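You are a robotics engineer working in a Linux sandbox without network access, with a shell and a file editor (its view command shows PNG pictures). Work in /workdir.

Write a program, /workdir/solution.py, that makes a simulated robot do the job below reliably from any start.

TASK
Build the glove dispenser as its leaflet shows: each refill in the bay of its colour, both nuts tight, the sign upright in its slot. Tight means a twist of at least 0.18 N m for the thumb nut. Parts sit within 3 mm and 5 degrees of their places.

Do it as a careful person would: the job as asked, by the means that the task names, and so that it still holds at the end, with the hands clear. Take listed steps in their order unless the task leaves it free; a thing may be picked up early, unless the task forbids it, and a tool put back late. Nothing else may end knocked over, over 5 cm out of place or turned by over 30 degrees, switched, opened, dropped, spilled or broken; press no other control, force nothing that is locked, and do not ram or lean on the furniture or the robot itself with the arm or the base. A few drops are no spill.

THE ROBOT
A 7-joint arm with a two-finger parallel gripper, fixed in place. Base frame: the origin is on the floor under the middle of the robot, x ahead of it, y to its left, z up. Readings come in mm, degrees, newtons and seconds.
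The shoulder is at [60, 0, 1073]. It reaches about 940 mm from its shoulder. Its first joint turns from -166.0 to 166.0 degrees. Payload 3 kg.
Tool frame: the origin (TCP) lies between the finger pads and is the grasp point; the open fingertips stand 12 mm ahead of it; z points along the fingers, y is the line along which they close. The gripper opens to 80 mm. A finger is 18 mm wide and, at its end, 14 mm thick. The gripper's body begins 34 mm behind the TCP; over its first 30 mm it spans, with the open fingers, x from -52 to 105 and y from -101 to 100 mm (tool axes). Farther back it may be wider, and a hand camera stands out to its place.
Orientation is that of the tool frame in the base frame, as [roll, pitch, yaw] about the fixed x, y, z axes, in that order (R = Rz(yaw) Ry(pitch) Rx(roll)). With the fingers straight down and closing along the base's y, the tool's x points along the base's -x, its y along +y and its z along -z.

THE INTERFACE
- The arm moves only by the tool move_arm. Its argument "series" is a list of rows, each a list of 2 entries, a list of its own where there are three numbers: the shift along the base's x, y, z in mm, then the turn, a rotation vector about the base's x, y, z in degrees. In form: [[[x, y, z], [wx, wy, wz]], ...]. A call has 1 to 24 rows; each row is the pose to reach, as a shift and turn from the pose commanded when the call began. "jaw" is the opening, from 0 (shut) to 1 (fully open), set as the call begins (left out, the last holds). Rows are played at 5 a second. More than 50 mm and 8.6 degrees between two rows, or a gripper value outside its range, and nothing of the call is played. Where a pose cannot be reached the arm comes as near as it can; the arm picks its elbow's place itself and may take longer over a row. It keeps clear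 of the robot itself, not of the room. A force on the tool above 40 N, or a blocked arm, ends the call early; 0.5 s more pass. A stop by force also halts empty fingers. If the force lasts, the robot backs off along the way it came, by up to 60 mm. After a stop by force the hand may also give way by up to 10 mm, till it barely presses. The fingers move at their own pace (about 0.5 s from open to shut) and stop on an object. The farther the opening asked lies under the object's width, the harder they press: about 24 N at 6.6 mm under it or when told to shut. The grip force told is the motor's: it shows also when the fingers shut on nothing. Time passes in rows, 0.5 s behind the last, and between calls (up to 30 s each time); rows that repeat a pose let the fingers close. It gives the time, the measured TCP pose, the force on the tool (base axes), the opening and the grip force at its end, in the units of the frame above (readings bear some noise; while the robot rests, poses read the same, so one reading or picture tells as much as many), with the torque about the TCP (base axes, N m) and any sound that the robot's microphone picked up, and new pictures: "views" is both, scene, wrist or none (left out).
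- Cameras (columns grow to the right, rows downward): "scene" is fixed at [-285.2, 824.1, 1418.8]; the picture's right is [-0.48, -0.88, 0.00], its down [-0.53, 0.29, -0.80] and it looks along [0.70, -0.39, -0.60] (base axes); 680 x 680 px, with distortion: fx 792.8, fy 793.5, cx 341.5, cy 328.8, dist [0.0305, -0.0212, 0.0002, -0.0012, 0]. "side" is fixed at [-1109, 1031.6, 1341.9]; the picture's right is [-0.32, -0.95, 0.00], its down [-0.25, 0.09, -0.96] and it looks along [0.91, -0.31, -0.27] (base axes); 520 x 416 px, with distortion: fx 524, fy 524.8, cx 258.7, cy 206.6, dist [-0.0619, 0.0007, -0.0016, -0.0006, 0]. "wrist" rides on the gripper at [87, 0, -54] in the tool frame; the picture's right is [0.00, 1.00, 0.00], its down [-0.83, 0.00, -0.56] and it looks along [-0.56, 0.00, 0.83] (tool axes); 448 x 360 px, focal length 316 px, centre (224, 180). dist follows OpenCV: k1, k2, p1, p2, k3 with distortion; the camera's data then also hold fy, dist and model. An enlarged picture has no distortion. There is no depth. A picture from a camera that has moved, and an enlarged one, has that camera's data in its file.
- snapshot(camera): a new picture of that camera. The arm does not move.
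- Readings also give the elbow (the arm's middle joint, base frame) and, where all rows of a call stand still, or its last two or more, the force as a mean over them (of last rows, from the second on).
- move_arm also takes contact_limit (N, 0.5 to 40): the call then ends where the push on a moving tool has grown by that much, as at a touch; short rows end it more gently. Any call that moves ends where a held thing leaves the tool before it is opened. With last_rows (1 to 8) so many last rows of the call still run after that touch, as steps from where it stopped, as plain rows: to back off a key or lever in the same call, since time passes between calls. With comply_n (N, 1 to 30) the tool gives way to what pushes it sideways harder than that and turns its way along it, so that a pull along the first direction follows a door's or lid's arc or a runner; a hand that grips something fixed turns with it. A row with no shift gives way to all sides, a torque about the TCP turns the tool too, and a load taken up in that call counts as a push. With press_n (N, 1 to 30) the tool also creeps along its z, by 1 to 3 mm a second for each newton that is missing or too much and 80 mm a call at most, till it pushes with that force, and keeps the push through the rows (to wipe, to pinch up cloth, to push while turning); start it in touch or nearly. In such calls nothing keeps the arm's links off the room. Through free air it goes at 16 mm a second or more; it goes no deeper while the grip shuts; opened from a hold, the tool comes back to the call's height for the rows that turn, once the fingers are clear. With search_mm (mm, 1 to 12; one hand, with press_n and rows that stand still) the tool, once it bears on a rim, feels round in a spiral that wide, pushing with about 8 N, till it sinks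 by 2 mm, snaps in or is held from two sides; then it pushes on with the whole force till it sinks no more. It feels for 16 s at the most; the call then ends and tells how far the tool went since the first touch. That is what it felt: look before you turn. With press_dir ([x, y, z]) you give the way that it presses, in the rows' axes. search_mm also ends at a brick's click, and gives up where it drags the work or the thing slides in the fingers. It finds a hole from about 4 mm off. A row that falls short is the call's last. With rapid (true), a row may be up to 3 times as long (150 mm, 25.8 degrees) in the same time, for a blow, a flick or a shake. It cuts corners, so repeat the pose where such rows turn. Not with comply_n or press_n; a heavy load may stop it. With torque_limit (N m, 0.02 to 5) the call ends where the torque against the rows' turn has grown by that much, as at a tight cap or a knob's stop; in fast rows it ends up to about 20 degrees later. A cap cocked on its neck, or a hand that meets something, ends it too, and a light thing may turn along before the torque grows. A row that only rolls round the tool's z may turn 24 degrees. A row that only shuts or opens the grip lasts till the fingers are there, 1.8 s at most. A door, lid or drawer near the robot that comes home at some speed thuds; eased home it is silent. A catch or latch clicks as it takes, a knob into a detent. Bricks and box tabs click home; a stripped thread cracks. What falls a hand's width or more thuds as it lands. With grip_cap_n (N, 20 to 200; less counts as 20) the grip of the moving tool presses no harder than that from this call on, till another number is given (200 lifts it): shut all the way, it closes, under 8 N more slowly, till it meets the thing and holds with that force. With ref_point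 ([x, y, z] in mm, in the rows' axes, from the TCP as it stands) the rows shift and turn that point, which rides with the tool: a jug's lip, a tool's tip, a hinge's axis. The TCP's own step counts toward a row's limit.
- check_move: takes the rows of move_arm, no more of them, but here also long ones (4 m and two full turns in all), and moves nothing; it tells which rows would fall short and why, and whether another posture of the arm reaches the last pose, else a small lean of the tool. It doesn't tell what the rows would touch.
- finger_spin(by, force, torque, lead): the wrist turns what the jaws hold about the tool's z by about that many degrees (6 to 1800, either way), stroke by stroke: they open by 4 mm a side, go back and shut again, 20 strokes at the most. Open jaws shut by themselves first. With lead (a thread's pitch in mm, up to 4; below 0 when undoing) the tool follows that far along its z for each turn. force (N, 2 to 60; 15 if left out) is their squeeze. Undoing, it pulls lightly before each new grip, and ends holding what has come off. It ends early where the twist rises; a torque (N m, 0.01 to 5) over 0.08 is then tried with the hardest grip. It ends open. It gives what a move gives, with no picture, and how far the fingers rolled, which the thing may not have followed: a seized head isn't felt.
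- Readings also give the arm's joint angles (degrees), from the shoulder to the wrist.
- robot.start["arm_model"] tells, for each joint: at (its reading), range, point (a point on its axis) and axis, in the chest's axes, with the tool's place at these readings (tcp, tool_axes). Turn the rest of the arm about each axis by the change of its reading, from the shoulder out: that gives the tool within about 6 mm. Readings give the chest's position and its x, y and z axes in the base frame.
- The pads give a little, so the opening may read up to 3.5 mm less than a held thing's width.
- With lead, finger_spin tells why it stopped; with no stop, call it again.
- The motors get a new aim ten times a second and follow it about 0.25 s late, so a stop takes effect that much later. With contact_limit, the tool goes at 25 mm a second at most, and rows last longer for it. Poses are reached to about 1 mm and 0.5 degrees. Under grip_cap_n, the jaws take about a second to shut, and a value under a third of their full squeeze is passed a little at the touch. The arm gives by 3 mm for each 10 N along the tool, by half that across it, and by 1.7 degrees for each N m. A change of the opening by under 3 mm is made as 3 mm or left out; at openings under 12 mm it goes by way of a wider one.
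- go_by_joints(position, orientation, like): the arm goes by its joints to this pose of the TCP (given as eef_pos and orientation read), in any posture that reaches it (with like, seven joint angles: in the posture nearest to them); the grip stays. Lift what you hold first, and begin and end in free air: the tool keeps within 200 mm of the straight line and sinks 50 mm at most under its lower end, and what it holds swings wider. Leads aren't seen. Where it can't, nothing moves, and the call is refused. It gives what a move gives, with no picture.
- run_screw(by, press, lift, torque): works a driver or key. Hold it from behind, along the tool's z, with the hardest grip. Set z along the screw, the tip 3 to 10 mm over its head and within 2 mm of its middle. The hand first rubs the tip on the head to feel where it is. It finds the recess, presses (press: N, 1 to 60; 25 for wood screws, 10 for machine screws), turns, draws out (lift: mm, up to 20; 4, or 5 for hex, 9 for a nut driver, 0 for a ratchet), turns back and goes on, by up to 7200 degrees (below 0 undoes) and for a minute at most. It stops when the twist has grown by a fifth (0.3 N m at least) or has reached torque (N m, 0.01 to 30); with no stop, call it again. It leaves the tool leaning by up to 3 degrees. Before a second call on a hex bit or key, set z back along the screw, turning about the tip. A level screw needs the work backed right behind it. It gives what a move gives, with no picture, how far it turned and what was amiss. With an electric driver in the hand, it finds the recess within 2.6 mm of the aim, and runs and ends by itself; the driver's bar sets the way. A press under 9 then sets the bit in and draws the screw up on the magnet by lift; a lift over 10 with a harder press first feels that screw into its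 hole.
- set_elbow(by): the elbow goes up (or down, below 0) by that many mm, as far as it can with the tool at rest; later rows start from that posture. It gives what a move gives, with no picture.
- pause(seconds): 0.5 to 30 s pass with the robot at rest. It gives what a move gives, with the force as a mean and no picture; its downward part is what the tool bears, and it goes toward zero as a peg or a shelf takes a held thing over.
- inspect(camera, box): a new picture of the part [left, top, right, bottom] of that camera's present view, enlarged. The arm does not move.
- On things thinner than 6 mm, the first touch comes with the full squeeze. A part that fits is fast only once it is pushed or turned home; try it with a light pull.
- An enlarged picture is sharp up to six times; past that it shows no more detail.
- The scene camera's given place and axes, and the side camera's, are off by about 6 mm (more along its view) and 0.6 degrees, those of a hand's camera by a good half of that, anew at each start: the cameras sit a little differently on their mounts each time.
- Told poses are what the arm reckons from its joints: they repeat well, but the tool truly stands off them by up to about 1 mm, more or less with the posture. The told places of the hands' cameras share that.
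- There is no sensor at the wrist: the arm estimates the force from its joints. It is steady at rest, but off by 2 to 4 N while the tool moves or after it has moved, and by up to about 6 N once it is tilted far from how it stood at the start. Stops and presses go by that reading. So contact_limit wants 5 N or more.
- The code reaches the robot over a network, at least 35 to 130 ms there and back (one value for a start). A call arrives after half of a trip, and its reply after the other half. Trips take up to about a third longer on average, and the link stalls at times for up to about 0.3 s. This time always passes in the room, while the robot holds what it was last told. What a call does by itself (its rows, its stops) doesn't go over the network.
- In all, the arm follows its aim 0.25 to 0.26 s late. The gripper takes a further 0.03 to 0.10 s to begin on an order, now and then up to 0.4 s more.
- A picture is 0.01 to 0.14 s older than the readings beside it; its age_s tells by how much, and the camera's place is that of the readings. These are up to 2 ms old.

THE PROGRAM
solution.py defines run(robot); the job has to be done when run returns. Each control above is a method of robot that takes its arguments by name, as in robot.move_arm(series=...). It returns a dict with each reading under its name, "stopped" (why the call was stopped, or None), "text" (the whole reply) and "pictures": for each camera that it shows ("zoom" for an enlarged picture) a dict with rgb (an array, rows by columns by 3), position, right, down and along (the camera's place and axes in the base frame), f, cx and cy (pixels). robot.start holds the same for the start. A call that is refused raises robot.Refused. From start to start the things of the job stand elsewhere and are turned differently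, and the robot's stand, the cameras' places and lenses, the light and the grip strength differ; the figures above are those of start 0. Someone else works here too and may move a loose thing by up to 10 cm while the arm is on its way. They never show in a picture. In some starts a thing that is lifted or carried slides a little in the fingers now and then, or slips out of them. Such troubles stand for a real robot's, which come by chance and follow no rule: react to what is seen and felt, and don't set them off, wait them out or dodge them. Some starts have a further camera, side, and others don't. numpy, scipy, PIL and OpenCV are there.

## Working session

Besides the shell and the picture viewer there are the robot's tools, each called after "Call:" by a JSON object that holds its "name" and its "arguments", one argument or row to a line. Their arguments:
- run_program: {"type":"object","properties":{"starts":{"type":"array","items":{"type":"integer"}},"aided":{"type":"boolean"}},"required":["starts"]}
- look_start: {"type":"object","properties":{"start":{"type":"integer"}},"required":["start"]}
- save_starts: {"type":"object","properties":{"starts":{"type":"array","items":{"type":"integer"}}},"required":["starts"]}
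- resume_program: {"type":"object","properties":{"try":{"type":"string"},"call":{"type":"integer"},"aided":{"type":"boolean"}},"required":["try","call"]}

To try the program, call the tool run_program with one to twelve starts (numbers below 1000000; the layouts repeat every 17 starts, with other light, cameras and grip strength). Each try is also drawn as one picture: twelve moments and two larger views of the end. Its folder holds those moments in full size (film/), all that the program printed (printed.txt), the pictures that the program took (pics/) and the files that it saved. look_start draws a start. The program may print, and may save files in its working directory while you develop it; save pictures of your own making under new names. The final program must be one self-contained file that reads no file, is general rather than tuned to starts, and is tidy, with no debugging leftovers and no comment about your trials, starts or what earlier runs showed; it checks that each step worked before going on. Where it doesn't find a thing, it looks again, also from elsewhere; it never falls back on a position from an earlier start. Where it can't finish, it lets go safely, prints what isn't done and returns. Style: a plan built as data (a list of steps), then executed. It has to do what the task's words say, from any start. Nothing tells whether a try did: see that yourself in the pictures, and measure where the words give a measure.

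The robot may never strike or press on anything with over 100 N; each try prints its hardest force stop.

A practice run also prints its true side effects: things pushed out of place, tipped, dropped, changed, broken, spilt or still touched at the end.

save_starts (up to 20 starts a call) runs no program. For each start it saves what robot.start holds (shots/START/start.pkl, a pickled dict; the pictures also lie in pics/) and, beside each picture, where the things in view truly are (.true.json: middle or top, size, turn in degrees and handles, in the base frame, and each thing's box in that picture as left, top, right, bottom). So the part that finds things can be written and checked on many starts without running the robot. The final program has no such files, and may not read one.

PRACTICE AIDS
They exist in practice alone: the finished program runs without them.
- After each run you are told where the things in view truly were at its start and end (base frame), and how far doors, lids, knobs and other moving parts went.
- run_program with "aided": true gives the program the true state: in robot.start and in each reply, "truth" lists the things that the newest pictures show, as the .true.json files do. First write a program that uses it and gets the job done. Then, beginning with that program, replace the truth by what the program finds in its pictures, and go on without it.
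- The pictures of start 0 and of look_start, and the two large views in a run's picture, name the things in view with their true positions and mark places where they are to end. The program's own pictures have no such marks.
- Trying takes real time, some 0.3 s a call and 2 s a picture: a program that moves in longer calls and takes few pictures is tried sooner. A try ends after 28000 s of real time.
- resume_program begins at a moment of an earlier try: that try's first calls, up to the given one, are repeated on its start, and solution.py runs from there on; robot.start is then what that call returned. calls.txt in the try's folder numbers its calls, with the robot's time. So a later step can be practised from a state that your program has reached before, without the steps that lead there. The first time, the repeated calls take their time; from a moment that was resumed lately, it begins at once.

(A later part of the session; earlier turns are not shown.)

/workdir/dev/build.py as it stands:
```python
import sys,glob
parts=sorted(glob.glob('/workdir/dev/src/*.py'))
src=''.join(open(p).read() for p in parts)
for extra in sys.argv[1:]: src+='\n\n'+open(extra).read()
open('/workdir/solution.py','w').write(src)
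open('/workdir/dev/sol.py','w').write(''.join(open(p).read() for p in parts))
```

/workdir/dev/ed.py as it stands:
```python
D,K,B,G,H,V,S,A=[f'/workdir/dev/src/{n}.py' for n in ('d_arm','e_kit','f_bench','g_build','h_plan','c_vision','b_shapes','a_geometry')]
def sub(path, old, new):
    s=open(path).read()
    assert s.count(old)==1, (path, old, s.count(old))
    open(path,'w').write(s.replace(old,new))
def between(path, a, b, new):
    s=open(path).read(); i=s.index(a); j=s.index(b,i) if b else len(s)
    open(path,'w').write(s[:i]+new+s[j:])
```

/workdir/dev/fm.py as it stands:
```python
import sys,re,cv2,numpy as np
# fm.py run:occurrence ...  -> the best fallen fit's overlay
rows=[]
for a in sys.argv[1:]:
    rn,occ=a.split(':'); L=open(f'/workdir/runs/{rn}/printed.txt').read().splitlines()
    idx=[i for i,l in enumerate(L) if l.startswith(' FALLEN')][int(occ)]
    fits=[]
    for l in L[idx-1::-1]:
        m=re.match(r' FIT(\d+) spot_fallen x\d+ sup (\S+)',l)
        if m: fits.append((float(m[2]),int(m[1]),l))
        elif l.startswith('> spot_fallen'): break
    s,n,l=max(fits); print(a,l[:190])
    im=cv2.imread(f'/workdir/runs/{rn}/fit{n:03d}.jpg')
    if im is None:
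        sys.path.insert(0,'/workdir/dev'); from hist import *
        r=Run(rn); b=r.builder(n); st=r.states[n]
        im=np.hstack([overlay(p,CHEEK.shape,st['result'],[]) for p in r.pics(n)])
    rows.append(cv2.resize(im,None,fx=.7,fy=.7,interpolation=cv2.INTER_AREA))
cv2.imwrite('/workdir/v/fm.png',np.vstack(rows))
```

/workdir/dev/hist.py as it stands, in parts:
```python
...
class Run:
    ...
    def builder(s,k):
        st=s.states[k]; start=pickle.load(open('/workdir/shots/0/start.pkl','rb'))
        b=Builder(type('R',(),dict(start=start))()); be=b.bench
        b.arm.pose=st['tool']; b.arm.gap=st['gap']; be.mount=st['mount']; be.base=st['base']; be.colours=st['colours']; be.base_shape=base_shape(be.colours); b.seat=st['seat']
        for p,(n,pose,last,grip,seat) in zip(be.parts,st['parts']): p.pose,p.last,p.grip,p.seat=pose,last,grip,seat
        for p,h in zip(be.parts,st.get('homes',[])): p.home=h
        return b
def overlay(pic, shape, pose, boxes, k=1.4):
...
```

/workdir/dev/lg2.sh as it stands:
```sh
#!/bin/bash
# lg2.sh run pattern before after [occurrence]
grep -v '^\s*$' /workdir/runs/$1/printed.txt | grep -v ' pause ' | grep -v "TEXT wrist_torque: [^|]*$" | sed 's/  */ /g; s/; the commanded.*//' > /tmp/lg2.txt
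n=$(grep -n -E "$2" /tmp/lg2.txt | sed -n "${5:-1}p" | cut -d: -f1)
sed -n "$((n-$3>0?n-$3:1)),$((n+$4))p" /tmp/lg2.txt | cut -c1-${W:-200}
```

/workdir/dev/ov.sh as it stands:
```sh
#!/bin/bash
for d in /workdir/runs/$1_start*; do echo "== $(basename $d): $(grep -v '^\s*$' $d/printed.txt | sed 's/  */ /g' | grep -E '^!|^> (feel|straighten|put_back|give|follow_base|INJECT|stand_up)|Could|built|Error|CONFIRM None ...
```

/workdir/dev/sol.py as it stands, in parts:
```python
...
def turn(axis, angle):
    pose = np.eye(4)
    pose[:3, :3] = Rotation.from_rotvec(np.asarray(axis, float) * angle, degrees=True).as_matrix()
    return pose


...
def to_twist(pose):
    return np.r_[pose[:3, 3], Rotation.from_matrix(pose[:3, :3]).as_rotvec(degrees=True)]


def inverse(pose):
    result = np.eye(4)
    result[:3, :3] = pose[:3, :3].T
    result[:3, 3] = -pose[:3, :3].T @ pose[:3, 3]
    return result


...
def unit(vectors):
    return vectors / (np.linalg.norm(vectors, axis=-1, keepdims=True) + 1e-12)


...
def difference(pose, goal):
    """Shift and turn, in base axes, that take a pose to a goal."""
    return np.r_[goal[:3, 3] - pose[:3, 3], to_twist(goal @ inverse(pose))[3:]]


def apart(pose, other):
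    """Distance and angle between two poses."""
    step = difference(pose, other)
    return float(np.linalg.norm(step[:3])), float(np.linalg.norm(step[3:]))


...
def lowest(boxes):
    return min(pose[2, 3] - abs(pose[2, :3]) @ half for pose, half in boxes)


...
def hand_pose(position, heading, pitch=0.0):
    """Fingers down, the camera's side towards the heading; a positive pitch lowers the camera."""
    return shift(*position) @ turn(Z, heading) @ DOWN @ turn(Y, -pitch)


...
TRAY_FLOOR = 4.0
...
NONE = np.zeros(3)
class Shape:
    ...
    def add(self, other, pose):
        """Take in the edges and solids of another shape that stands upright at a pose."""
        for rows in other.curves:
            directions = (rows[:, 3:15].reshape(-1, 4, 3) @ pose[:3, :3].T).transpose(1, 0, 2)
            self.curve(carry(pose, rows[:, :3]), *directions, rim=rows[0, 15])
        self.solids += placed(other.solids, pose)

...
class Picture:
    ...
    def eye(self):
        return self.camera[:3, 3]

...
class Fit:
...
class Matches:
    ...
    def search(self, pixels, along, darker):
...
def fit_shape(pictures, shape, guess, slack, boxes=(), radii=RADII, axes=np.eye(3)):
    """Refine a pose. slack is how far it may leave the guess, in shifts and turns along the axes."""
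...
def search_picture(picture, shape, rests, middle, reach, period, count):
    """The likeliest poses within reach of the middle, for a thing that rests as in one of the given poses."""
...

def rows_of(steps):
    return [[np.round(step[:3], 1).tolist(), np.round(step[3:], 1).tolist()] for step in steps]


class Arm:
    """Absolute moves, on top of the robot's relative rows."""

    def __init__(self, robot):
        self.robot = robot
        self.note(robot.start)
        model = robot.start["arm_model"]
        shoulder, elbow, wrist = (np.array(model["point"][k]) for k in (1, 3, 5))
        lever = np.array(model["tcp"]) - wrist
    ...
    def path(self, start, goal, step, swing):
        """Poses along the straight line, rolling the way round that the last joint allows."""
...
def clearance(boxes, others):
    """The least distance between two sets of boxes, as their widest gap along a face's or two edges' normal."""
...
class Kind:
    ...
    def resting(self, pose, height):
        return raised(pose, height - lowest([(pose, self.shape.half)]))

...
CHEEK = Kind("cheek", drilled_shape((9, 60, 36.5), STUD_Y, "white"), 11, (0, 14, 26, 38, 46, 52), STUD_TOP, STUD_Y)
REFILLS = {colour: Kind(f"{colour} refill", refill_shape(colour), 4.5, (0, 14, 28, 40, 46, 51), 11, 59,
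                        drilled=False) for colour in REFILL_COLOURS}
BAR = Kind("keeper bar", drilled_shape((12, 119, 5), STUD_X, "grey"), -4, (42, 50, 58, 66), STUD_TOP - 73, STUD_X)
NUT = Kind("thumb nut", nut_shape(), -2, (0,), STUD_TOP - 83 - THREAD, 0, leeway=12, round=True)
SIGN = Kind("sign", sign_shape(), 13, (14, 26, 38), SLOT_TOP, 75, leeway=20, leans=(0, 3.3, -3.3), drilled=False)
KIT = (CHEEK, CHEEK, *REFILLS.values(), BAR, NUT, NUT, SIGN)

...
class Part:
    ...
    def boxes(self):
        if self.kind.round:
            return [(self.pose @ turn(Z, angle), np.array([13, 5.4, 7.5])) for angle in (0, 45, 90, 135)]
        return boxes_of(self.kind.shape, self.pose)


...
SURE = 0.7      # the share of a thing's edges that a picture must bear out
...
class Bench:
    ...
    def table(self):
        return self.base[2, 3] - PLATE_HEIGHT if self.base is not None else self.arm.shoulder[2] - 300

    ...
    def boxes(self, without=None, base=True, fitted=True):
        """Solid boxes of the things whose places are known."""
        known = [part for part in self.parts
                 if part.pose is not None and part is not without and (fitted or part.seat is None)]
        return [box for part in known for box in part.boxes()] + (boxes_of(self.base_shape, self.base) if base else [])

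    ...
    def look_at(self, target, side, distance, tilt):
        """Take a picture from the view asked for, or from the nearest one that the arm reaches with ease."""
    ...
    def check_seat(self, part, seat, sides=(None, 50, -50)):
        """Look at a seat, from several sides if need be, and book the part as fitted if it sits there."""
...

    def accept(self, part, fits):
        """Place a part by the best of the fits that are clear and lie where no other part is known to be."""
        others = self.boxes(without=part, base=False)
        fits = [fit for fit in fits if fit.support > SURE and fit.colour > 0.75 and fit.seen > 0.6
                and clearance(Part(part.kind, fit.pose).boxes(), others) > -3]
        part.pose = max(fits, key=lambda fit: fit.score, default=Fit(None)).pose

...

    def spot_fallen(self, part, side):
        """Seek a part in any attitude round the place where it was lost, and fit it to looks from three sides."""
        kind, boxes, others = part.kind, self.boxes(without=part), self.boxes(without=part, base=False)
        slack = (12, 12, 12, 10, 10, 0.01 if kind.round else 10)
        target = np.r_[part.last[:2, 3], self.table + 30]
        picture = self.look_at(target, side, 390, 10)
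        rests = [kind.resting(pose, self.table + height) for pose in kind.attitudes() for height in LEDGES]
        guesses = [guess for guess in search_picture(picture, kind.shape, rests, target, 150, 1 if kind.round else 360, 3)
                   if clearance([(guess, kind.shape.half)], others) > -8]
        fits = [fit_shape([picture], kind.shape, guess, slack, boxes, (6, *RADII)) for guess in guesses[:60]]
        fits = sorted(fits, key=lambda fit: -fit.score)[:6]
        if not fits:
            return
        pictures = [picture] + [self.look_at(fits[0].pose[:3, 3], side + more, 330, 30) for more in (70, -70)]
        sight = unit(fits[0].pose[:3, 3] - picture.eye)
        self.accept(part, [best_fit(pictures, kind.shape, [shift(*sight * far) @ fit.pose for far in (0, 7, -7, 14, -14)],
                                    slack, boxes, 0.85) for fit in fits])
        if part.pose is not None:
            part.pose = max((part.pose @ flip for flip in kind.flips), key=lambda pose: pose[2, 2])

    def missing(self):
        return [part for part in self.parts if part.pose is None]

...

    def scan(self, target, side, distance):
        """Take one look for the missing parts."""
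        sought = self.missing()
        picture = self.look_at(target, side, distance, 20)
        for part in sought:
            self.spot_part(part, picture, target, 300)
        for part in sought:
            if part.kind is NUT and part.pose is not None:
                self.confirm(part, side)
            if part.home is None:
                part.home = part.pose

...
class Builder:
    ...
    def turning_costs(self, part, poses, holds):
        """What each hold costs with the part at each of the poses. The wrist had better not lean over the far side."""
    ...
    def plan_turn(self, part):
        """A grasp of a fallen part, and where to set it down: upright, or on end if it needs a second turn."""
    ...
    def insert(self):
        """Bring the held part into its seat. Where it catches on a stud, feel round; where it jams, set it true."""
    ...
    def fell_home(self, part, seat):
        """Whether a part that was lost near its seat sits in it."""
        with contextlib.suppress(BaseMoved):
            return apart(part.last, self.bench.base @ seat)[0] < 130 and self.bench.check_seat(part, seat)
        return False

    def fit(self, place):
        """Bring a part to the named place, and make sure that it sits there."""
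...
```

```bash
cd /workdir; dev/ov.sh 027 16; W=200 dev/lg2.sh 027_start9 "fell short" 22 12
```

```text
== 027_start0: > INJECT cheek 0.98 20|! fit: injected drop|> stand_up cheek|> INJECT blue refill 0.6 20|! fit: injected drop|> stand_up blue refill|7 ! take: the fingers missed the keeper bar|! survey: nowhere to be seen: sign|> give_up|Could not fit the keeper bar: nowhere to be seen: sign.|
== 027_start1: > INJECT cheek 0.07 13|! fit: injected drop|> INJECT green refill 0.47 3|! fit: injected drop|> stand_up green refill|! plan_turn: no way to stand the green refill up|6 ! surround: the green refill is not where it was|> give_up|Could not fit the green refill: the green refill is not where it was.|
== 027_start10: CONFIRM None|> INJECT cheek 0.42 3|! fit: injected drop|> stand_up cheek|! plan_turn: no way to stand the cheek up|> stand_up cheek|! plan_turn: no way to stand the cheek up|> stand_up cheek|! plan_turn: no way to stand the cheek up|> stand_up cheek|! plan_turn: no way to stand the cheek up|> stand_up cheek|! plan_turn: no way to stand the cheek up|> stand_up cheek|! plan_turn: no way to stand the cheek up|> stand_up cheek|
== 027_start11: CONFIRM None|> INJECT cheek 0.22 6|! fit: injected drop|> stand_up cheek|! plan_turn: no way to stand the cheek up|> stand_up cheek|! plan_turn: no way to stand the cheek up|> stand_up cheek|! plan_turn: no way to stand the cheek up|> stand_up cheek|! plan_turn: no way to stand the cheek up|> stand_up cheek|! plan_turn: no way to stand the cheek up|> stand_up cheek|! plan_turn: no way to stand the cheek up|> stand_up cheek|
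== 027_start2: > INJECT cheek 0.61 3|! fit: injected drop|2 > stand_up cheek|> INJECT blue refill 0.85 16|! fit: injected drop|3 > stand_up blue refill|! surround: the orange refill is not where it was|STOP#617|> straighten|> feel_round|> INJECT thumb nut 0.17 3|! fit: injected drop|> feel_round|! insert: the thumb nut does not go into its place|! follow_nut: BaseMoved the thumb nut is not where it was|> follow_base|
== 027_start3: > INJECT cheek 0.21 17|! fit: injected drop|2 > stand_up cheek|> INJECT green refill 0.97 13|! fit: injected drop|> stand_up green refill|> INJECT thumb nut 0.8 15|! fit: injected drop|3  FALLEN None|! survey: nowhere to be seen: thumb nut|! surround: BaseMoved the thumb nut is not where it was|> follow_base|! surround: BaseMoved the thumb nut is not where it was|> follow_base|! surround: BaseMoved the thumb nut is not where it was|> follow_base|
== 027_start4: > straighten|> feel_round|> straighten|> INJECT cheek 0.12 3|! fit: injected drop|> INJECT orange refill 0.9 18|! fit: injected drop|> stand_up orange refill|> INJECT keeper bar 0.51 11|! fit: injected drop|7 ! surround: no room to take the keeper bar|> give_up|Could not fit the keeper bar: no room to take the keeper bar.|
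== 027_start5: > INJECT cheek 0.87 8|! fit: injected drop|> stand_up cheek|! plan_turn: no way to stand the cheek up|> stand_up cheek|! plan_turn: no way to stand the cheek up|! survey: nowhere to be seen: sign|3  FALLEN None|! survey: nowhere to be seen: cheek|3  FALLEN None|! survey: nowhere to be seen: cheek|3  FALLEN None|! survey: nowhere to be seen: cheek|3  FALLEN None|! survey: nowhere to be seen: cheek|> give_up|
== 027_start6: > INJECT cheek 0.95 14|! fit: injected drop|3  FALLEN None|! survey: nowhere to be seen: cheek|3  FALLEN None|! survey: nowhere to be seen: cheek|3  FALLEN None|! survey: nowhere to be seen: cheek|FALLEN None|> straighten|> feel_round|> straighten|3 > feel_round|! insert: the cheek does not go into its place|> straighten|5 > feel_round|
== 027_start7: > INJECT cheek 0.84 15|! fit: injected drop|> stand_up cheek|! plan_turn: no way to stand the cheek up|> stand_up cheek|! plan_turn: no way to stand the cheek up|> stand_up cheek|! plan_turn: no way to stand the cheek up|> stand_up cheek|! plan_turn: no way to stand the cheek up|> stand_up cheek|! plan_turn: no way to stand the cheek up|> stand_up cheek|! plan_turn: no way to stand the cheek up|> stand_up cheek|! plan_turn: no way to stand the cheek up|
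== 027_start8: > straighten|> INJECT cheek 0.36 5|! fit: injected drop|> stand_up cheek|! plan_turn: no way to stand the cheek up|> stand_up cheek|! plan_turn: no way to stand the cheek up|CONFIRM None|> stand_up cheek|! plan_turn: no way to stand the cheek up|CONFIRM None|> stand_up cheek|! plan_turn: no way to stand the cheek up|CONFIRM None|FALLEN None|> stand_up cheek|
== 027_start9: > INJECT cheek 0.79 19|! fit: injected drop|> stand_up cheek|! plan_turn: no way to stand the cheek up|6 ! check_seat: the arm fell short|> give_up|Could not fit the right cheek: the arm fell short.|
 #173 CHECK 10 would fall short: row 4, 5, 6, 7, 10 (row 4: joint 1 at its end (1 is at the shoulder); short by 75.0 mm and 196.0 degrees; anothe
 #174 CHECK 10 would fall short: row 4, 5, 6, 7, 8, 9, 10 (row 4: joint 1 at its end (1 is at the shoulder); short by 75.0 mm and 196.0 degrees; 
 #175 CHECK 6 would fall short: row 2, 3, 4, 5, 6 (row 2: joint 1 at its end (1 is at the shoulder); short by 96.0 mm and 12.0 degrees; another 
 #176 CHECK 6 would fall short: row 2, 3, 4, 5, 6 (row 2: joint 1 at its end (1 is at the shoulder); short by 96.0 mm and 12.0 degrees; another 
 #177 CHECK 9 would fall short: row 4, 5, 6, 7, 9 (row 4: joint 1 at its end (1 is at the shoulder); short by 75.0 mm and 196.0 degrees; another
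 #178 CHECK 9 would fall short: row 4, 5, 6, 7, 9 (row 4: joint 1 at its end (1 is at the shoulder); short by 75.0 mm and 196.0 degrees; another
 #179 CHECK 7 would fall short: row 2, 3, 4, 5, 6, 7 (row 2: joint 1 at its end (1 is at the shoulder); short by 96.0 mm and 12.0 degrees; no cl
 #180 CHECK 7 would fall short: row 2, 3, 4, 5, 6, 7 (row 2: joint 1 at its end (1 is at the shoulder); short by 123.0 mm and 15.0 degrees; no c
 #181 CHECK 10 would fall short: row 4, 5, 6, 7, 8, 9, 10 (row 4: joint 1 at its end (1 is at the shoulder); short by 78.0 mm and 205.0 degrees; 
 #182 CHECK 10 would fall short: row 4, 5, 6, 7, 8, 9, 10 (row 4: joint 1 at its end (1 is at the shoulder); short by 78.0 mm and 205.0 degrees; 
! plan_turn: Trouble no way to stand the cheek up
> recover
 #184 t239 move_a 1 [[0.0, 0.0, 5.0], [0.0, 0.0, 0.0]] -> [612.3, 155.2, 1064.2] F[0.1, -0.6, -0.9] g79.6/0.1 q7 15.9 ez 1338 
 #185 t240 set_el {'by': 200} -> [612.1, 155.4, 1064.4] F[-0.9, -0.1, 0.0] g79.6/0.1 q7 8.5 ez 1355 
 TEXT wrist_torque: [-0.08, -0.13, -0.06] | out of reach, approached as far as the arm can: row 1
> fit right cheek
> check_seat cheek
 #186 t245 move_a 12 [[-262.0, 313.0, -108.9], [1.1, -3.8, -0.0]] {'jaw': 1.0} -> [350.7, 466.0, 955.7] F[-0.5, -1.3, 0.5] g79.6/0.2 q7 77.0 ez 1224 
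 FIT19 refit_base x1 sup 0.95 col 1.00 seen 0.47 moved [-0.13 0.51 0.02 0.01 0.01 -0.09] at [339.61 370.84 731.57] yaw 72.64 pics [189]
 FIT20 seen_in_seat x1 sup 0.14 col 0.45 seen 0.83 moved [-0.48 -0.07 -0.63 -0.16 -0.1 -0.48] at [372.09 474.38 767.46] yaw 72.16 pics [189]
 SEAT cheek None
 #190 t248 move_a 14 [[27.2, -13.7, -0.4], [-0.3, -0.2, 91.1]] {'jaw': 1.0} -> [351.8, 466.2, 955.9] F[-0.6, -0.8, 0.2] g79.6/0.0 q7 76.9 ez 1224 
! check_seat: Trouble the arm fell short
> recover
 #192 t250 move_a 1 [[0.0, 0.0, 5.0], [0.0, 0.0, 0.0]] -> [351.6, 466.3, 960.9] F[-0.7, -1.0, -0.2] g79.6/0.1 q7 76.8 ez 1226 
 #193 t251 set_el {'by': 200} -> [351.6, 466.4, 960.8] F[-0.6, -0.8, -0.4] g79.6/0.2 q7 75.6 ez 1237 
 TEXT wrist_torque: [0.08, -0.09, -0.06] | out of reach, approached as far as the arm can: row 1
> fit right cheek
> check_seat cheek
 #194 t252 move_a 2 [[-1.8, 2.1, -5.3], [-0.3, 0.1, 0.0]] {'jaw': 1.0} -> [351.1, 466.4, 959.1] F[0.1, 0.6, 0.6] g79.6/0.1 q7 79.7 ez 1200 
 FIT21 refit_base x1 sup 0.94 col 1.00 seen 0.48 moved [ 0.06 -0.1 0.14 0.01 0.01 0.01] at [339.72 370.87 731.71] yaw 72.65 pics [197]
 FIT22 seen_in_seat x1 sup 0.16 col 0.50 seen 0.82 moved [-0.95 0.41 -0.81 -0.48 -0.18 0.4 ] at [371.59 474.11 767.4 ] yaw 73.06 pics [197]
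 SEAT cheek None
 #198 t255 move_a 14 [[27.6, -13.7, -3.4], [-0.3, -0.1, 91.6]] {'jaw': 1.0} -> [353.2, 465.9, 958.8] F[0.6, 0.3, -1.2] g79.6/0.2 q7 77.6 ez 1200 
! check_seat: Trouble the arm fell short
```

```bash
cd /workdir; W=220 dev/lg2.sh 027_start1 "no way to stand" 1 34; W=220 dev/lg2.sh 027_start5 "nowhere to be seen: sign" 0 0;  grep -E "^> |^!|FALLEN|PARTS|TRUE (side|gloves)|FIT.*spot_fallen" runs/027_start5/printed.txt | sed 's/  */ /g' | cut -c1-170 | sed -n 1,200p | awk '/INJECT/{f=1} f' | head -70
```

```text
> plan_turn green refill
! plan_turn: Trouble no way to stand the green refill up
> recover
 #293 t430 move_a 1 [[0.0, 0.0, 5.0], [0.0, 0.0, 0.0]] -> [176.4, 700.7, 983.5] F[-1.0, -2.6, 0.6] g79.6/0.0 q7 70.7 ez 1289 
 #294 t430 set_el {'by': 200} -> [176.4, 700.8, 983.5] F[-0.9, -2.5, 0.6] g79.6/0.1 q7 70.7 ez 1289 
 TEXT wrist_torque: [0.14, -0.25, -0.06] | out of reach, approached as far as the arm can: row 1
> fit green refill
> check_seat green refill
 #295 t432 move_a 4 [[67.7, -75.1, -29.0], [-0.8, 6.0, 0.0]] {'jaw': 1.0} -> [244.0, 625.5, 954.7] F[-1.4, -2.1, 0.4] g79.6/0.0 q7 59.0 ez 1317 
 FIT41 refit_base x9 sup 0.74 col 1.00 seen 0.63 moved [-0.21 -0.44 -0.07 0.02 0.02 0.08] at [266.51 626.26 731.02] yaw 44.99 pics [298]
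 FIT42 seen_in_seat x1 sup 0.19 col 0.35 seen 0.84 moved [-0.11 0.49 -0.23 0.28 0.01 0.08] at [266.11 626.46 766.79] yaw 45.06 pics [298]
 SEAT green refill None
 #299 t439 move_a 17 [[33.9, -18.9, -0.1], [-0.0, 0.1, 117.5]] {'jaw': 1.0} -> [278.3, 607.0, 954.8] F[-3.9, 0.1, -0.5] g79.6/0.0 q7 -43.6 ez 1317 
 FIT43 refit_base x1 sup 0.84 col 1.00 seen 0.74 moved [ 0.16 0.02 0.18 -0.02 -0. -0.06] at [266.61 626.38 731.21] yaw 44.92 pics [301]
 FIT44 seen_in_seat x1 sup 0.32 col 0.48 seen 0.83 moved [-0.92 -0.94 0.16 0.04 -0.43 -0. ] at [266.64 625.02 767.37] yaw 44.92 pics [301]
 SEAT green refill None
 #302 t445 move_a 15 [[-32.5, 11.8, -0.2], [-0.1, 0.0, -100.0]] {'jaw': 1.0} -> [245.4, 618.7, 954.1] F[-1.0, 0.1, -1.4] g79.6/0.0 q7 43.9 ez 1316 
 FIT45 refit_base x9 sup 0.71 col 1.00 seen 0.60 moved [-0.12 -0.39 -0.08 0.03 0.01 0.06] at [266.81 626.02 731.13] yaw 44.98 pics [304]
 FIT46 seen_in_seat x1 sup 0.28 col 0.34 seen 0.80 moved [-0.26 1.77 -1.1 -0.08 -0.05 -0.04] at [265.41 627.03 766.03] yaw 44.94 pics [304]
 SEAT green refill None
> survey
 #305 t449 move_a 9 [[-16.5, 27.5, 68.0], [-3.0, 3.0, 53.4]] {'jaw': 1.0} -> [228.8, 646.1, 1022.1] F[0.3, -0.6, 0.9] g79.6/0.1 q7 0.9 ez 1291 
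 #308 t454 move_a 8 [[154.2, -200.7, -0.1], [-0.1, -0.3, -21.2]] {'jaw': 1.0} -> [382.8, 446.0, 1021.7] F[-1.5, -0.8, 1.0] g79.6/0.0 q7 -0.5 ez 1366 
> confirm thumb nut
 #311 t459 move_a 7 [[50.3, -130.6, 9.6], [2.3, -0.2, 37.6]] {'jaw': 1.0} -> [433.8, 315.0, 1032.1] F[-1.1, 0.9, -0.5] g79.6/0.0 q7 -43.4 ez 1393 
 CONFIRM [431.94 392.44 731.43]
> confirm thumb nut
 #315 t463 move_a 3 [[-45.4, -38.3, -1.3], [0.0, -0.4, 0.7]] {'jaw': 1.0} -> [387.4, 276.1, 1030.2] F[-1.9, -1.8, -0.5] g79.6/0.2 q7 -40.6 ez 1399 
 CONFIRM [385.16 354.62 731.25]
 #319 t468 move_a 8 [[96.5, 145.2, -8.3], [-1.8, 0.9, -47.5]] {'jaw': 1.0} -> [484.7, 422.0, 1022.3] F[0.4, -1.7, -0.7] g79.6/0.0 q7 -2.5 ez 1343 
> spot_fallen green refill
 #323 t474 move_a 10 [[-257.3, 217.8, 17.9], [1.8, -0.8, 30.3]] {'jaw': 1.0} -> [227.0, 639.8, 1040.0] F[-2.3, -1.2, -0.7] g79.6/0.0 q7 0.5 ez 1307 
 #326 t508 move_a 11 [[87.2, 23.0, -47.1], [7.8, 2.9, 70.1]] {'jaw': 1.0} -> [314.4, 663.1, 992.4] F[-1.9, -1.0, -2.2] g79.6/0.1 q7 -70.1 ez 1289 
 #329 t514 move_a 20 [[-150.6, 40.8, 0.4], [-0.0, -0.1, -140.0]] {'jaw': 1.0} -> [164.1, 703.9, 993.4] F[-2.2, -1.1, -1.9] g79.6/0.1 q7 70.8 ez 1289 
 FIT47 spot_fallen x1 sup 0.94 col 0.70 seen 1.00 moved [-0.68 -0.26 -0.04 -0.02 -0.06 -0.03] at [246.37 710.42 767.51] yaw -38.75 pics [325, 328, 332]
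 FIT48 spot_fallen x5 sup 0.76 col 0.87 seen 0.88 moved [-0.49 -0.99 -1.33 -0.78 0.84 0.06] at [261.86 706.67 751.65] yaw 166.77 pics [325, 328, 332]
! survey: Trouble nowhere to be seen: sign
> INJECT cheek 0.87 8
 TRUE side cheek [167.0, 624.0, 923.0] -46.0 0
 TRUE side cheek [406.0, 449.0, 922.0] 43.0 8
 TRUE side cheek [393.0, 344.0, 729.0] -110.0 90
! fit: Trouble injected drop
> recover
> fit right cheek
> survey
> confirm thumb nut
> confirm thumb nut
> spot_fallen cheek
 FIT13 spot_fallen x1 sup 0.93 col 1.00 seen 1.00 moved [ 4.33 0.16 0.34 -0.27 0.36 1.72] at [393.45 344.71 729.56] yaw -112.44 pics [128, 132, 135]
 FIT14 spot_fallen x1 sup 0.93 col 1.00 seen 1.00 moved [ 5.02 0.36 0.48 -0.28 -0.19 2.37] at [393.47 344.69 729.64] yaw -108.77 pics [128, 132, 135]
 FIT15 spot_fallen x4 sup 0.86 col 1.00 seen 1.00 moved [ 8.48 0.23 -2.68 0.08 13.02 1.36] at [393.58 344.51 730.19] yaw -111.56 pics [128, 132, 135]
 FIT16 spot_fallen x5 sup 0.55 col 1.00 seen 1.00 moved [12.17 -2.95 -0.14 0.06 0.46 -6.08] at [393.88 345.01 721.95] yaw -18.37 pics [128, 132, 135]
 FIT17 spot_fallen x5 sup 0.37 col 1.00 seen 1.00 moved [ 1.6 0.38 0.07 -0.63 2.94 0.64] at [442.37 444.53 756.67] yaw 66.38 pics [128, 132, 135]
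 FIT18 spot_fallen x5 sup 0.29 col 0.88 seen 0.99 moved [ 0.76 -0.07 -0.21 -0.26 1. -0.03] at [426.86 447.09 810.71] yaw 72.26 pics [128, 132, 135]
 FALLEN (array([393.45, 344.71, 729.56]), array([-1. , -0. , 0.01]))
 PARTS [('cheek', [393.4, 344.7, 729.6]), ('blue refill', [262.5, 752.5, 759.8]), ('green refill', [308.4, 705.0, 760.1]), ('orange refill', [354.4, 657.8, 759.8]), ('kee
> stand_up cheek
> plan_turn cheek
! plan_turn: Trouble no way to stand the cheek up
> recover
> fit right cheek
> check_seat cheek
> survey
> confirm thumb nut
> confirm thumb nut
> spot_fallen cheek
 FIT25 spot_fallen x5 sup 0.84 col 1.00 seen 1.00 moved [ 4.5 0.72 -0.7 0.26 -1.64 1.82] at [393.54 344.66 729.48] yaw 69.77 pics [176, 180, 183]
 FIT26 spot_fallen x5 sup 0.84 col 1.00 seen 1.00 moved [ 5.31 0.89 -0.89 0.31 -1.19 2.53] at [393.54 344.67 729.47] yaw 69.96 pics [176, 180, 183]
 FIT27 spot_fallen x5 sup 0.84 col 1.00 seen 1.00 moved [ 14.57 -4.12 2.19 0.41 -0.56 -10.08] at [393.53 344.67 729.48] yaw 70.73 pics [176, 180, 183]
 FIT28 spot_fallen x5 sup 0.84 col 1.00 seen 1.00 moved [ 5.86 -0.74 -1.97 -0.05 15.73 -2.01] at [393.54 344.68 729.47] yaw 70.13 pics [176, 180, 183]
 FIT29 spot_fallen x5 sup 0.53 col 1.00 seen 1.00 moved [4.78 1.15 0.11 0.46 0.7 8.96] at [392.54 344.13 735.73] yaw 1.48 pics [176, 180, 183]
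 FIT30 spot_fallen x5 sup 0.44 col 1.00 seen 0.98 moved [ 0.55 0.54 0.88 1.18 -0.01 -0.43] at [445.64 453.22 772.28] yaw -122.91 pics [176, 180, 183]
 FALLEN (array([393.54, 344.68, 729.47]), array([-1. , -0. , 0.01]))
 PARTS [('cheek', [393.5, 344.7, 729.5]), ('blue refill', [262.2, 752.5, 759.4]), ('green refill', [308.1, 705.0, 759.8]), ('orange refill', [354.0, 657.7, 759.6]), ('kee
> stand_up cheek
> plan_turn cheek
! plan_turn: Trouble no way to stand the cheek up
> recover
> fit right cheek
> check_seat cheek
> survey
> confirm thumb nut
> confirm thumb nut
! survey: Trouble nowhere to be seen: sign
> recover
> fit right cheek
> survey
> confirm thumb nut
> confirm thumb nut
> spot_fallen cheek
 FIT37 spot_fallen x5 sup 0.43 col 0.99 seen 0.98 moved [-2.81 6.46 0.63 0.68 0.21 0.73] at [870.38 411.17 835.53] yaw -128.04 pics [348, 351, 355]
 FIT38 spot_fallen x5 sup 0.66 col 1.00 seen 0.76 moved [ 0.36 -3.12 -0.55 -0.11 0.06 -0.1 ] at [616.06 294.54 775.18] yaw 128.04 pics [348, 351, 355]
 FIT39 spot_fallen x5 sup 0.63 col 1.00 seen 0.90 moved [ 0.07 -0.9 -0.05 -0.08 -0. -0.08] at [613.12 290.05 774.63] yaw 128.77 pics [348, 351, 355]
 FIT40 spot_fallen x5 sup 0.40 col 0.88 seen 1.00 moved [ 1.78 3.68 1.07 1.16 -0.91 0.33] at [913.21 456.62 767.38] yaw -125.88 pics [348, 351, 355]
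 FIT41 spot_fallen x5 sup 0.36 col 0.97 seen 1.00 moved [ 1.91 -12.85 -2.46 0.83 0.14 1.23] at [877.39 428.26 838.67] yaw -135.08 pics [348, 351, 355]
 FIT42 spot_fallen x5 sup 0.39 col 0.99 seen 0.94 moved [-6.6 -0.21 -2.07 -0.13 -1.6 -0.49] at [848.54 418.45 834.01] yaw 12.90 pics [348, 351, 355]
 FALLEN None
> spot_fallen cheek
 FIT43 spot_fallen x5 sup 0.49 col 1.00 seen 1.00 moved [ 18.51 -4.38 2.97 -0.05 -12.14 -2.32] at [890.54 181.86 721.47] yaw 42.79 pics [391, 395, 398]
 FIT44 spot_fallen x5 sup 0.38 col 0.91 seen 1.00 moved [ 0.69 2.01 1.07 1.29 -0.44 -0.18] at [733.78 260.2 874.97] yaw -51.31 pics [391, 395, 398]
 FIT45 spot_fallen x5 sup 0.41 col 0.93 seen 1.00 moved [ 0.18 0.03 -0.53 0.08 -0.08 0.16] at [762.33 296.96 833.61] yaw 129.46 pics [391, 395, 398]
 FIT46 spot_fallen x5 sup 0.32 col 1.00 seen 1.00 moved [-10.14 -1.9 -0.2 -0.02 -2.7 0.64] at [876.68 183.75 766.4 ] yaw -19.40 pics [391, 395, 398]
 FIT47 spot_fallen x5 sup 0.32 col 1.00 seen 1.00 moved [ 0.29 -0.37 0.33 -0.81 2.97 1.44] at [907.55 219.21 761.39] yaw 54.80 pics [391, 395, 398]
 FIT48 spot_fallen x5 sup 0.29 col 1.00 seen 0.99 moved [-1.02 10.32 -0.63 0.3 -3.94 0.87] at [860.89 205.32 856.97] yaw 50.54 pics [391, 395, 398]
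 FALLEN None
> spot_fallen cheek
 FIT49 spot_fallen x5 sup 0.25 col 1.00 seen 1.00 moved [ 0.03 1.63 1.36 -1.19 -0.17 0.24] at [697.68 400.33 778.87] yaw -50.85 pics [435, 438, 441]
```

```bash
cd /workdir/dev; cat > fc.py <<'EOF'
from hist import *
import os
for d in sorted(glob.glob('/workdir/runs/027_start*')):
    name=d.split('/')[-1]
    if not os.path.exists(d+'/states.pkl'): continue
    r=Run(name); seen=set()
    for k,s in r.states.items():
        if s['who']!='spot_fallen': continue
        m=re.search(r'sup (\S+) col (\S+) seen (\S+)',r.info[k]['line']); sup,col,sn=map(float,m.groups())
        if sup<0.68: continue
        nm=[l for l in r.log[:[i for i,l in enumerate(r.log) if l.startswith(f' FIT{k} ')][0]] if l.startswith('> spot_fallen')][-1][14:]
        key=(nm,tuple(np.round(s['result'][:3,3]/4)))
        if key in seen: continue
        seen.add(key)
        b=r.builder(k); be=b.bench; kind=[p.kind for p in be.parts if p.kind.name==nm][0]
        tr=[t for t in s['truth'] if nm.split()[0] in t['name']]
        e=min((np.linalg.norm(np.array(t['centre'])-s['result'][:3,3]) for t in tr),default=-1)
        print(name,k,nm,sup,col,sn,'err %.1f'%e,'clear %.1f'%clearance(Part(kind,s['result']).boxes(),be.boxes()),'low %.1f'%(lowest(Part(kind,s['result']).boxes())-be.table))
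EOF
python fc.py
```

```text
027_start0 13 cheek 0.88 1.0 1.0 err 2.4 clear -0.8 low 22.3
027_start0 15 cheek 0.87 1.0 0.55 err 118.8 clear -13.8 low -4.4
027_start0 32 blue refill 0.93 1.0 1.0 err 2.8 clear 29.6 low 4.0
027_start1 36 green refill 0.9 0.78 1.0 err 1.2 clear 1.5 low 27.9
027_start1 37 green refill 0.88 0.74 0.85 err 22.4 clear -27.6 low -4.1
027_start1 51 green refill 0.74 0.62 0.92 err 23.7 clear -30.6 low -4.1
027_start1 62 green refill 0.92 0.61 0.86 err 23.0 clear -26.7 low -4.1
027_start10 14 cheek 0.85 1.0 1.0 err 1.0 clear 30.0 low 4.1
027_start10 31 cheek 0.86 1.0 1.0 err 1.8 clear 30.0 low 5.2
027_start11 13 cheek 0.82 1.0 1.0 err 2.5 clear 24.6 low 4.7
027_start2 13 cheek 0.81 1.0 1.0 err 1.7 clear 1.8 low 23.5
027_start2 22 cheek 0.8 1.0 1.0 err 1.9 clear 30.0 low 4.3
027_start2 39 blue refill 0.91 0.78 1.0 err 1.9 clear 0.9 low 22.3
027_start2 43 blue refill 0.9 0.79 0.71 err 23.7 clear -21.7 low -9.8
027_start2 46 blue refill 0.87 1.0 1.0 err 1.3 clear 30.0 low 4.0
027_start2 53 blue refill 0.88 1.0 1.0 err 2.0 clear 30.0 low 4.1
027_start3 13 cheek 0.83 1.0 1.0 err 2.0 clear 21.1 low 4.6
027_start3 20 cheek 0.84 1.0 1.0 err 1.9 clear 30.0 low 4.6
027_start3 50 green refill 0.85 0.95 1.0 err 2.8 clear -0.8 low 12.1
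027_start4 48 orange refill 0.94 1.0 1.0 err 2.2 clear -0.4 low 11.8
027_start5 13 cheek 0.93 1.0 1.0 err 1.0 clear 24.4 low 0.9
027_start5 15 cheek 0.86 1.0 1.0 err 1.4 clear 24.5 low 0.3
027_start5 93 cheek 0.74 1.0 0.55 err 222.9 clear -12.7 low -6.9
027_start7 14 cheek 0.86 1.0 1.0 err 1.2 clear 0.8 low 0.2
027_start7 25 cheek 0.87 1.0 1.0 err 1.2 clear 1.6 low 1.0
027_start7 40 cheek 0.72 1.0 0.37 err 54.2 clear -18.3 low -6.2
027_start7 77 cheek 0.72 0.95 0.82 err 56.9 clear -13.8 low 1.6
027_start8 14 cheek 0.77 1.0 1.0 err 0.7 clear 17.1 low 4.4
027_start8 30 cheek 0.71 1.0 1.0 err 1.8 clear 16.3 low 4.3
027_start8 39 thumb nut 0.7 1.0 1.0 err 1.1 clear 26.0 low 3.0
027_start8 41 thumb nut 0.75 0.5 0.35 err 0.4 clear -14.4 low 3.7
027_start9 13 cheek 0.95 1.0 0.99 err 2.1 clear 0.6 low 0.2
027_start9 15 cheek 0.77 1.0 0.52 err 119.7 clear -13.5 low -4.7
```

```bash
cd /workdir; cp -r dev/src dev/src_027; python - <<'EOF'
import sys; sys.path.insert(0,'/workdir/dev')
from ed import *
between(D,"def rows_of(steps):","class Arm:",'''def rows_of(steps):
    """Rows for the robot. Each turn is told so that it runs on from the one before, also past a half turn."""
    rows, before = [], NONE
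    for step in steps:
        before = min(step[3:], step[3:] - 360 * unit(step[3:]), key=lambda spin: np.linalg.norm(spin - before))
        rows.append([np.round(step[:3], 1).tolist(), np.round(before, 1).tolist()])
    return rows


''')
between(B,"    def accept(self, part, fits):","    def spot_fallen(",'''    def accept(self, part, fits, colour):
        """Place a part by the best of the fits that are clear and lie where nothing else is known to be."""
        others = self.boxes(without=part)
        fits = [fit for fit in fits if fit.support > SURE and fit.colour > colour and fit.seen > 0.6
                and clearance(Part(part.kind, fit.pose).boxes(), others) > -3]
        part.pose = max(fits, key=lambda fit: fit.score, default=Fit(None)).pose

    def spot_part(self, part, picture, middle, reach):
        """Seek a part that stands upright within reach of a point of the table."""
        kind, boxes = part.kind, self.boxes(without=part)
        rest = kind.resting(np.eye(4), self.table + TRAY_FLOOR)
        guesses = search_picture(picture, kind.shape, [rest], middle, reach, 1 if kind.round else 180, 6)
        slack = (10, 10, 2, 0.5, 0.5, 0.01 if kind.round else 10)
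        self.accept(part, [fit_shape([picture], kind.shape, guess, slack, boxes) for guess in guesses], 0.75)

''')
sub(B,"""                                    slack, boxes, 0.85) for fit in fits])""","""                                    slack, boxes, 0.85) for fit in fits], 0.55)""")
between(B,"    def scan(self, target, side, distance):","        for part in sought:\n            if part.kind is NUT",'''    def scan(self, target, side, distance):
        """Take one look for the missing parts, first at their last places, so that none is taken for another."""
        sought = self.missing()
        picture = self.look_at(target, side, distance, 20)
        for part in sought:
            if part.last is not None:
                self.spot_part(part, picture, part.last[:3, 3], 10)
        for part in self.missing():
            self.spot_part(part, picture, target, 300)
''')
sub(K,"KIT = (CHEEK, CHEEK, *REFILLS.values(), BAR, NUT, NUT, SIGN)","KIT = (SIGN, *REFILLS.values(), CHEEK, CHEEK, BAR, NUT, NUT)")
sub(G,'''        """Whether a part that was lost near its seat sits in it."""
        with contextlib.suppress(BaseMoved):
            return apart(part.last, self.bench.base @ seat)[0] < 130 and self.bench.check_seat(part, seat)
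''','''        """Whether a part that was lost over its seat sits in it."""
        aside = np.linalg.norm(difference(part.last, self.bench.base @ seat)[:2])
        with contextlib.suppress(BaseMoved):
            return aside < 30 and self.bench.check_seat(part, seat)
''')
EOF
grep -n "parts\[" dev/src/*.py dev/*.py | head
```

```text
dev/mock1.py:19:part=b.bench.parts[-1]; part.grip=inverse(hand_pose((0,14,54.5),90,7))
```

```bash
cd /workdir; python - <<'EOF'
import sys; sys.path.insert(0,'/workdir/dev')
from ed import *
sub('/workdir/dev/hist.py',"""        for p,(n,pose,last,grip,seat) in zip(be.parts,st['parts']): p.pose,p.last,p.grip,p.seat=pose,last,grip,seat
        for p,h in zip(be.parts,st.get('homes',[])): p.home=h
""","""        free=list(be.parts)
        for (n,pose,last,grip,seat),h in zip(st['parts'],st.get('homes',[None]*9)):
            p=next(p for p in free if p.kind.name==n); free.remove(p); p.pose,p.last,p.grip,p.seat,p.home=pose,last,grip,seat,h
""")
EOF
python dev/build.py; cd dev; cat > ft2.py <<'EOF'
from hist import *
import time
CASES=[('027_start0',13,'cheek'),('027_start0',32,'blue refill'),('027_start1',36,'green refill'),('027_start10',14,'cheek'),('027_start11',13,'cheek'),('027_start2',13,'cheek'),('027_start2',39,'blue refill'),('027_start3',13,'cheek'),('027_start3',50,'green refill'),('027_start4',48,'orange refill'),('027_start5',13,'cheek'),('027_start7',14,'cheek'),('027_start8',14,'cheek'),('027_start9',13,'cheek')]
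def setup(name,k,nm):
    r=Run(name); b=r.builder(k); be=b.bench
    part=[p for p in be.parts if p.kind.name==nm and p.pose is None and p.seat is None][0]
    part.pose=max((r.states[k]['result']@f for f in part.kind.flips),key=lambda p:p[2,2])
    for p in be.parts:
        if p.pose is None: p.pose=p.last
    return b,part
if __name__=='__main__':
  for c in CASES:
    b,part=setup(*c); n=[0]
    def reaches(g): n[0]+=1; return True
    b.arm.reaches=reaches
    t=time.time()
    try:
        g,rest=b.plan_turn(part); print(c,'up',part.pose[2,:3],'rel',(inverse(b.bench.base)@part.pose)[:3,3],'cost %.1f'%g.cost,'toolz',g.tool[:3,2],'rest',rest[2,:3],'%.1fs'%(time.time()-t))
    except Trouble as e: print(c,'up',part.pose[2,:3],'rel',(inverse(b.bench.base)@part.pose)[:3,3],e)
EOF
python ft2.py; grep -E "TRUE keeper|PARTS" ../runs/027_start4/printed.txt | tail -4 | cut -c1-250; grep -n "^ FIT" ../runs/027_start4/printed.txt | tail -3 | cut -c1-100
```

```text
('027_start0', 13, 'cheek') up [0.18 0.03 0.98] rel [109.46  -1.03  49.16] cost 0.0 toolz [-0.06  0.28 -0.96] rest [0. 0. 1.] 4.9s
('027_start0', 32, 'blue refill') up [ 0.    1.   -0.01] rel [-171.96  -39.01   50.81] cost 1.0 toolz [ 0.6   0.63 -0.49] rest [0. 0. 1.] 6.3s
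('027_start1', 36, 'green refill') up [-1. -0.  0.] rel [44.89 73.23 35.98] no way to stand the green refill up
('027_start10', 14, 'cheek') up [1.   0.   0.01] rel [ 193.41 -179.02    2.01] cost 13.9 toolz [ 0.26  0.66 -0.71] rest [ 0. -1.  0.] 4.4s
('027_start11', 13, 'cheek') up [-1.    0.    0.01] rel [-239.69 -158.21    1.96] cost 13.9 toolz [ 0.08  0.7  -0.71] rest [0. 1. 0.] 4.5s
('027_start2', 13, 'cheek') up [-1.   -0.    0.02] rel [48.19 -3.78 21.04] cost 13.7 toolz [ 0.58  0.4  -0.71] rest [0. 1. 0.] 4.7s
('027_start2', 39, 'blue refill') up [-1.    0.01  0.01] rel [-17.37  -4.42  31.04] cost 12.9 toolz [ 0.63  0.6  -0.49] rest [ 0. -1.  0.] 5.8s
('027_start3', 13, 'cheek') up [-1.   -0.08  0.03] rel [-15.8  340.2    6.77] cost 17.7 toolz [-0.33  0.68 -0.65] rest [0. 1. 0.] 4.0s
('027_start3', 50, 'green refill') up [-0.36  0.08  0.93] rel [ 0.9  -2.56 45.56] cost 1.6 toolz [ 0.55 -0.43 -0.72] rest [0. 0. 1.] 6.4s
('027_start4', 48, 'orange refill') up [0.24 0.11 0.96] rel [ 57.51 -14.09  45.66] cost 1.3 toolz [ 0.28 -0.02 -0.96] rest [0. 0. 1.] 7.0s
('027_start5', 13, 'cheek') up [-1.   -0.    0.01] rel [197.56  11.7   -1.69] cost 13.9 toolz [ 0.68 -0.2  -0.71] rest [ 0. -1.  0.] 3.4s
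('027_start7', 14, 'cheek') up [0.95 0.2  0.24] rel [ 32.68 102.5   17.54] no way to stand the cheek up
('027_start8', 14, 'cheek') up [1. 0. 0.] rel [-37.11 216.05   1.44] cost 14.9 toolz [ 0.17  0.47 -0.87] rest [ 0. -1.  0.] 4.3s
('027_start9', 13, 'cheek') up [-0.7  -0.02  0.72] rel [167.37  50.04  21.6 ] cost 2.7 toolz [-0.47  0.51 -0.72] rest [0. 0. 1.] 4.5s
 PARTS [('keeper bar', [555.1, 407.3, 726.1]), ('thumb nut', [612.6, 229.3, 732.0]), ('thumb nut', [563.4, 194.5, 732.2]), ('sign', [717.4, 297.9, 790.9])]
 PARTS [('keeper bar', [555.0, 407.3, 726.1]), ('thumb nut', [612.3, 229.6, 732.0]), ('thumb nut', [563.5, 194.4, 732.0]), ('sign', [717.6, 298.1, 790.7])]
 PARTS [('keeper bar', [555.4, 407.2, 725.8]), ('thumb nut', [612.5, 229.2, 731.8]), ('thumb nut', [563.2, 194.9, 731.8]), ('sign', [718.0, 297.9, 790.6])]
 PARTS [('keeper bar', [555.2, 407.2, 725.9]), ('thumb nut', [613.0, 229.4, 732.3]), ('thumb nut', [563.6, 194.9, 731.8]), ('sign', [717.6, 297.8, 790.7])]
919: FIT107 seen_in_seat x1 sup 0.19 col 0.57 seen 0.93 moved [-0.96 -0.3  -0.1  -0.36 -0.02  0.06] 
923: FIT108 refit_base x1 sup 0.87 col 0.96 seen 0.42 moved [ 0.22 -0.36  0.26 -0.04  0.01  0.04] at
924: FIT109 seen_in_seat x1 sup 0.37 col 0.60 seen 0.92 moved [-0.79  1.63 -0.98 -0.04 -0.2  -0.53] 
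```

```bash
cd /workdir/dev; cat > ft3.py <<'EOF'
from ft2 import *
def holds_of(half, alongs=(0,.5,-.5,1,-1), far=50, depths=(8,1,-3), pitches=range(-60,61,15)):
    return [[(0, turn(Y, roll) @ hand_pose((0, along, half[0 if roll % 180 else 2] - depth), heading, pitch))
                  for along in min(half[1] - 9, far) * np.array(alongs) for depth in depths]
                 for roll in (0, 90, 180, 270) for heading in (90, -90) for pitch in pitches]
cases=[setup('027_start1',36,'green refill'),setup('027_start7',14,'cheek')]
r=Run('027_start4'); b=r.builder(109); bar=[p for p in b.bench.parts if p.kind is BAR][0]
for p in b.bench.parts:
    if p.pose is None: p.pose=p.last
print(to_twist(inverse(b.bench.base)@bar.pose))
cases.append((b,bar))
for b,part in cases:
    half=part.kind.shape.half
    for kw in ({},dict(far=110),dict(far=110,alongs=np.linspace(-1,1,11),depths=(8,4,1,-3,-6))):
        H=holds_of(half,**kw); now=b.turning_costs(part,[part.pose],H)[0]
        ok=[(round(now[i,j],1),np.round(H[i][j][1][:3,3]).tolist(),np.round((part.pose@H[i][j][1])[:3,2],2).tolist()) for i,j in zip(*np.nonzero(now<np.inf))]
        print(part.kind.name,kw.keys(),len(ok),sorted(ok)[:4])
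EOF
python ft3.py; python fm.py 027_start1:1 027_start7:1
```

```text
[  9.55 139.8   -5.97   0.01  -0.15 -94.07]
green refill dict_keys([]) 47 [(np.float64(0.2), [-23.0, -49.0, -0.0], [0.0, -0.0, -1.0]), (np.float64(0.2), [-23.0, -24.0, -0.0], [0.0, -0.0, -1.0]), (np.float64(0.2), [-23.0, 0.0, -0.0], [0.0, -0.0, -1.0]), (np.float64(0.2), [-19.0, -49.0, -0.0], [0.0, -0.0, -1.0])]
green refill dict_keys(['far']) 47 [(np.float64(0.2), [-23.0, -49.0, -0.0], [0.0, -0.0, -1.0]), (np.float64(0.2), [-23.0, -24.0, -0.0], [0.0, -0.0, -1.0]), (np.float64(0.2), [-23.0, 0.0, -0.0], [0.0, -0.0, -1.0]), (np.float64(0.2), [-19.0, -49.0, -0.0], [0.0, -0.0, -1.0])]
green refill dict_keys(['far', 'alongs', 'depths']) 181 [(np.float64(0.2), [-26.0, -49.0, -0.0], [0.0, -0.0, -1.0]), (np.float64(0.2), [-26.0, -39.0, -0.0], [0.0, -0.0, -1.0]), (np.float64(0.2), [-26.0, -29.0, -0.0], [0.0, -0.0, -1.0]), (np.float64(0.2), [-26.0, -20.0, -0.0], [0.0, -0.0, -1.0])]
cheek dict_keys([]) 16 [(np.float64(0.4), [1.0, 25.0, 0.0], [0.25, 0.02, -0.97]), (np.float64(0.4), [8.0, 25.0, 0.0], [0.25, 0.02, -0.97]), (np.float64(0.5), [12.0, 25.0, 0.0], [0.25, 0.02, -0.97]), (np.float64(0.8), [8.0, 50.0, 0.0], [0.2, -0.24, -0.95])]
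cheek dict_keys(['far']) 16 [(np.float64(0.4), [1.0, 26.0, 0.0], [0.25, 0.02, -0.97]), (np.float64(0.4), [8.0, 26.0, 0.0], [0.25, 0.02, -0.97]), (np.float64(0.4), [12.0, 26.0, 0.0], [0.25, 0.02, -0.97]), (np.float64(0.8), [8.0, 51.0, 0.0], [0.2, -0.24, -0.95])]
cheek dict_keys(['far', 'alongs', 'depths']) 66 [(np.float64(0.4), [8.0, 41.0, 0.0], [0.2, -0.24, -0.95]), (np.float64(0.4), [12.0, 41.0, 0.0], [0.2, -0.24, -0.95]), (np.float64(0.4), [15.0, 41.0, 0.0], [0.2, -0.24, -0.95]), (np.float64(0.6), [12.0, 31.0, 0.0], [0.25, 0.02, -0.97])]
keeper bar dict_keys([]) 0 []
keeper bar dict_keys(['far']) 0 []
keeper bar dict_keys(['far', 'alongs', 'depths']) 1 [(np.float64(2.9), [0.0, 110.0, 11.0], [0.56, 0.43, -0.71])]
027_start1:1  FIT47 spot_fallen x1 sup 0.94 col 0.70 seen 1.00 moved [-0.68 -0.26 -0.04 -0.02 -0.06 -0.03] at [246.37 710.42 767.51] yaw -38.75 pics [325, 328, 332]
027_start7:1  FIT29 spot_fallen x2 sup 0.87 col 1.00 seen 1.00 moved [ 5.61  5.17 -0.35 -0.22 -0.5  -3.81] at [481.66 590.52 750.83] yaw -50.15 pics [170, 173, 176]
```

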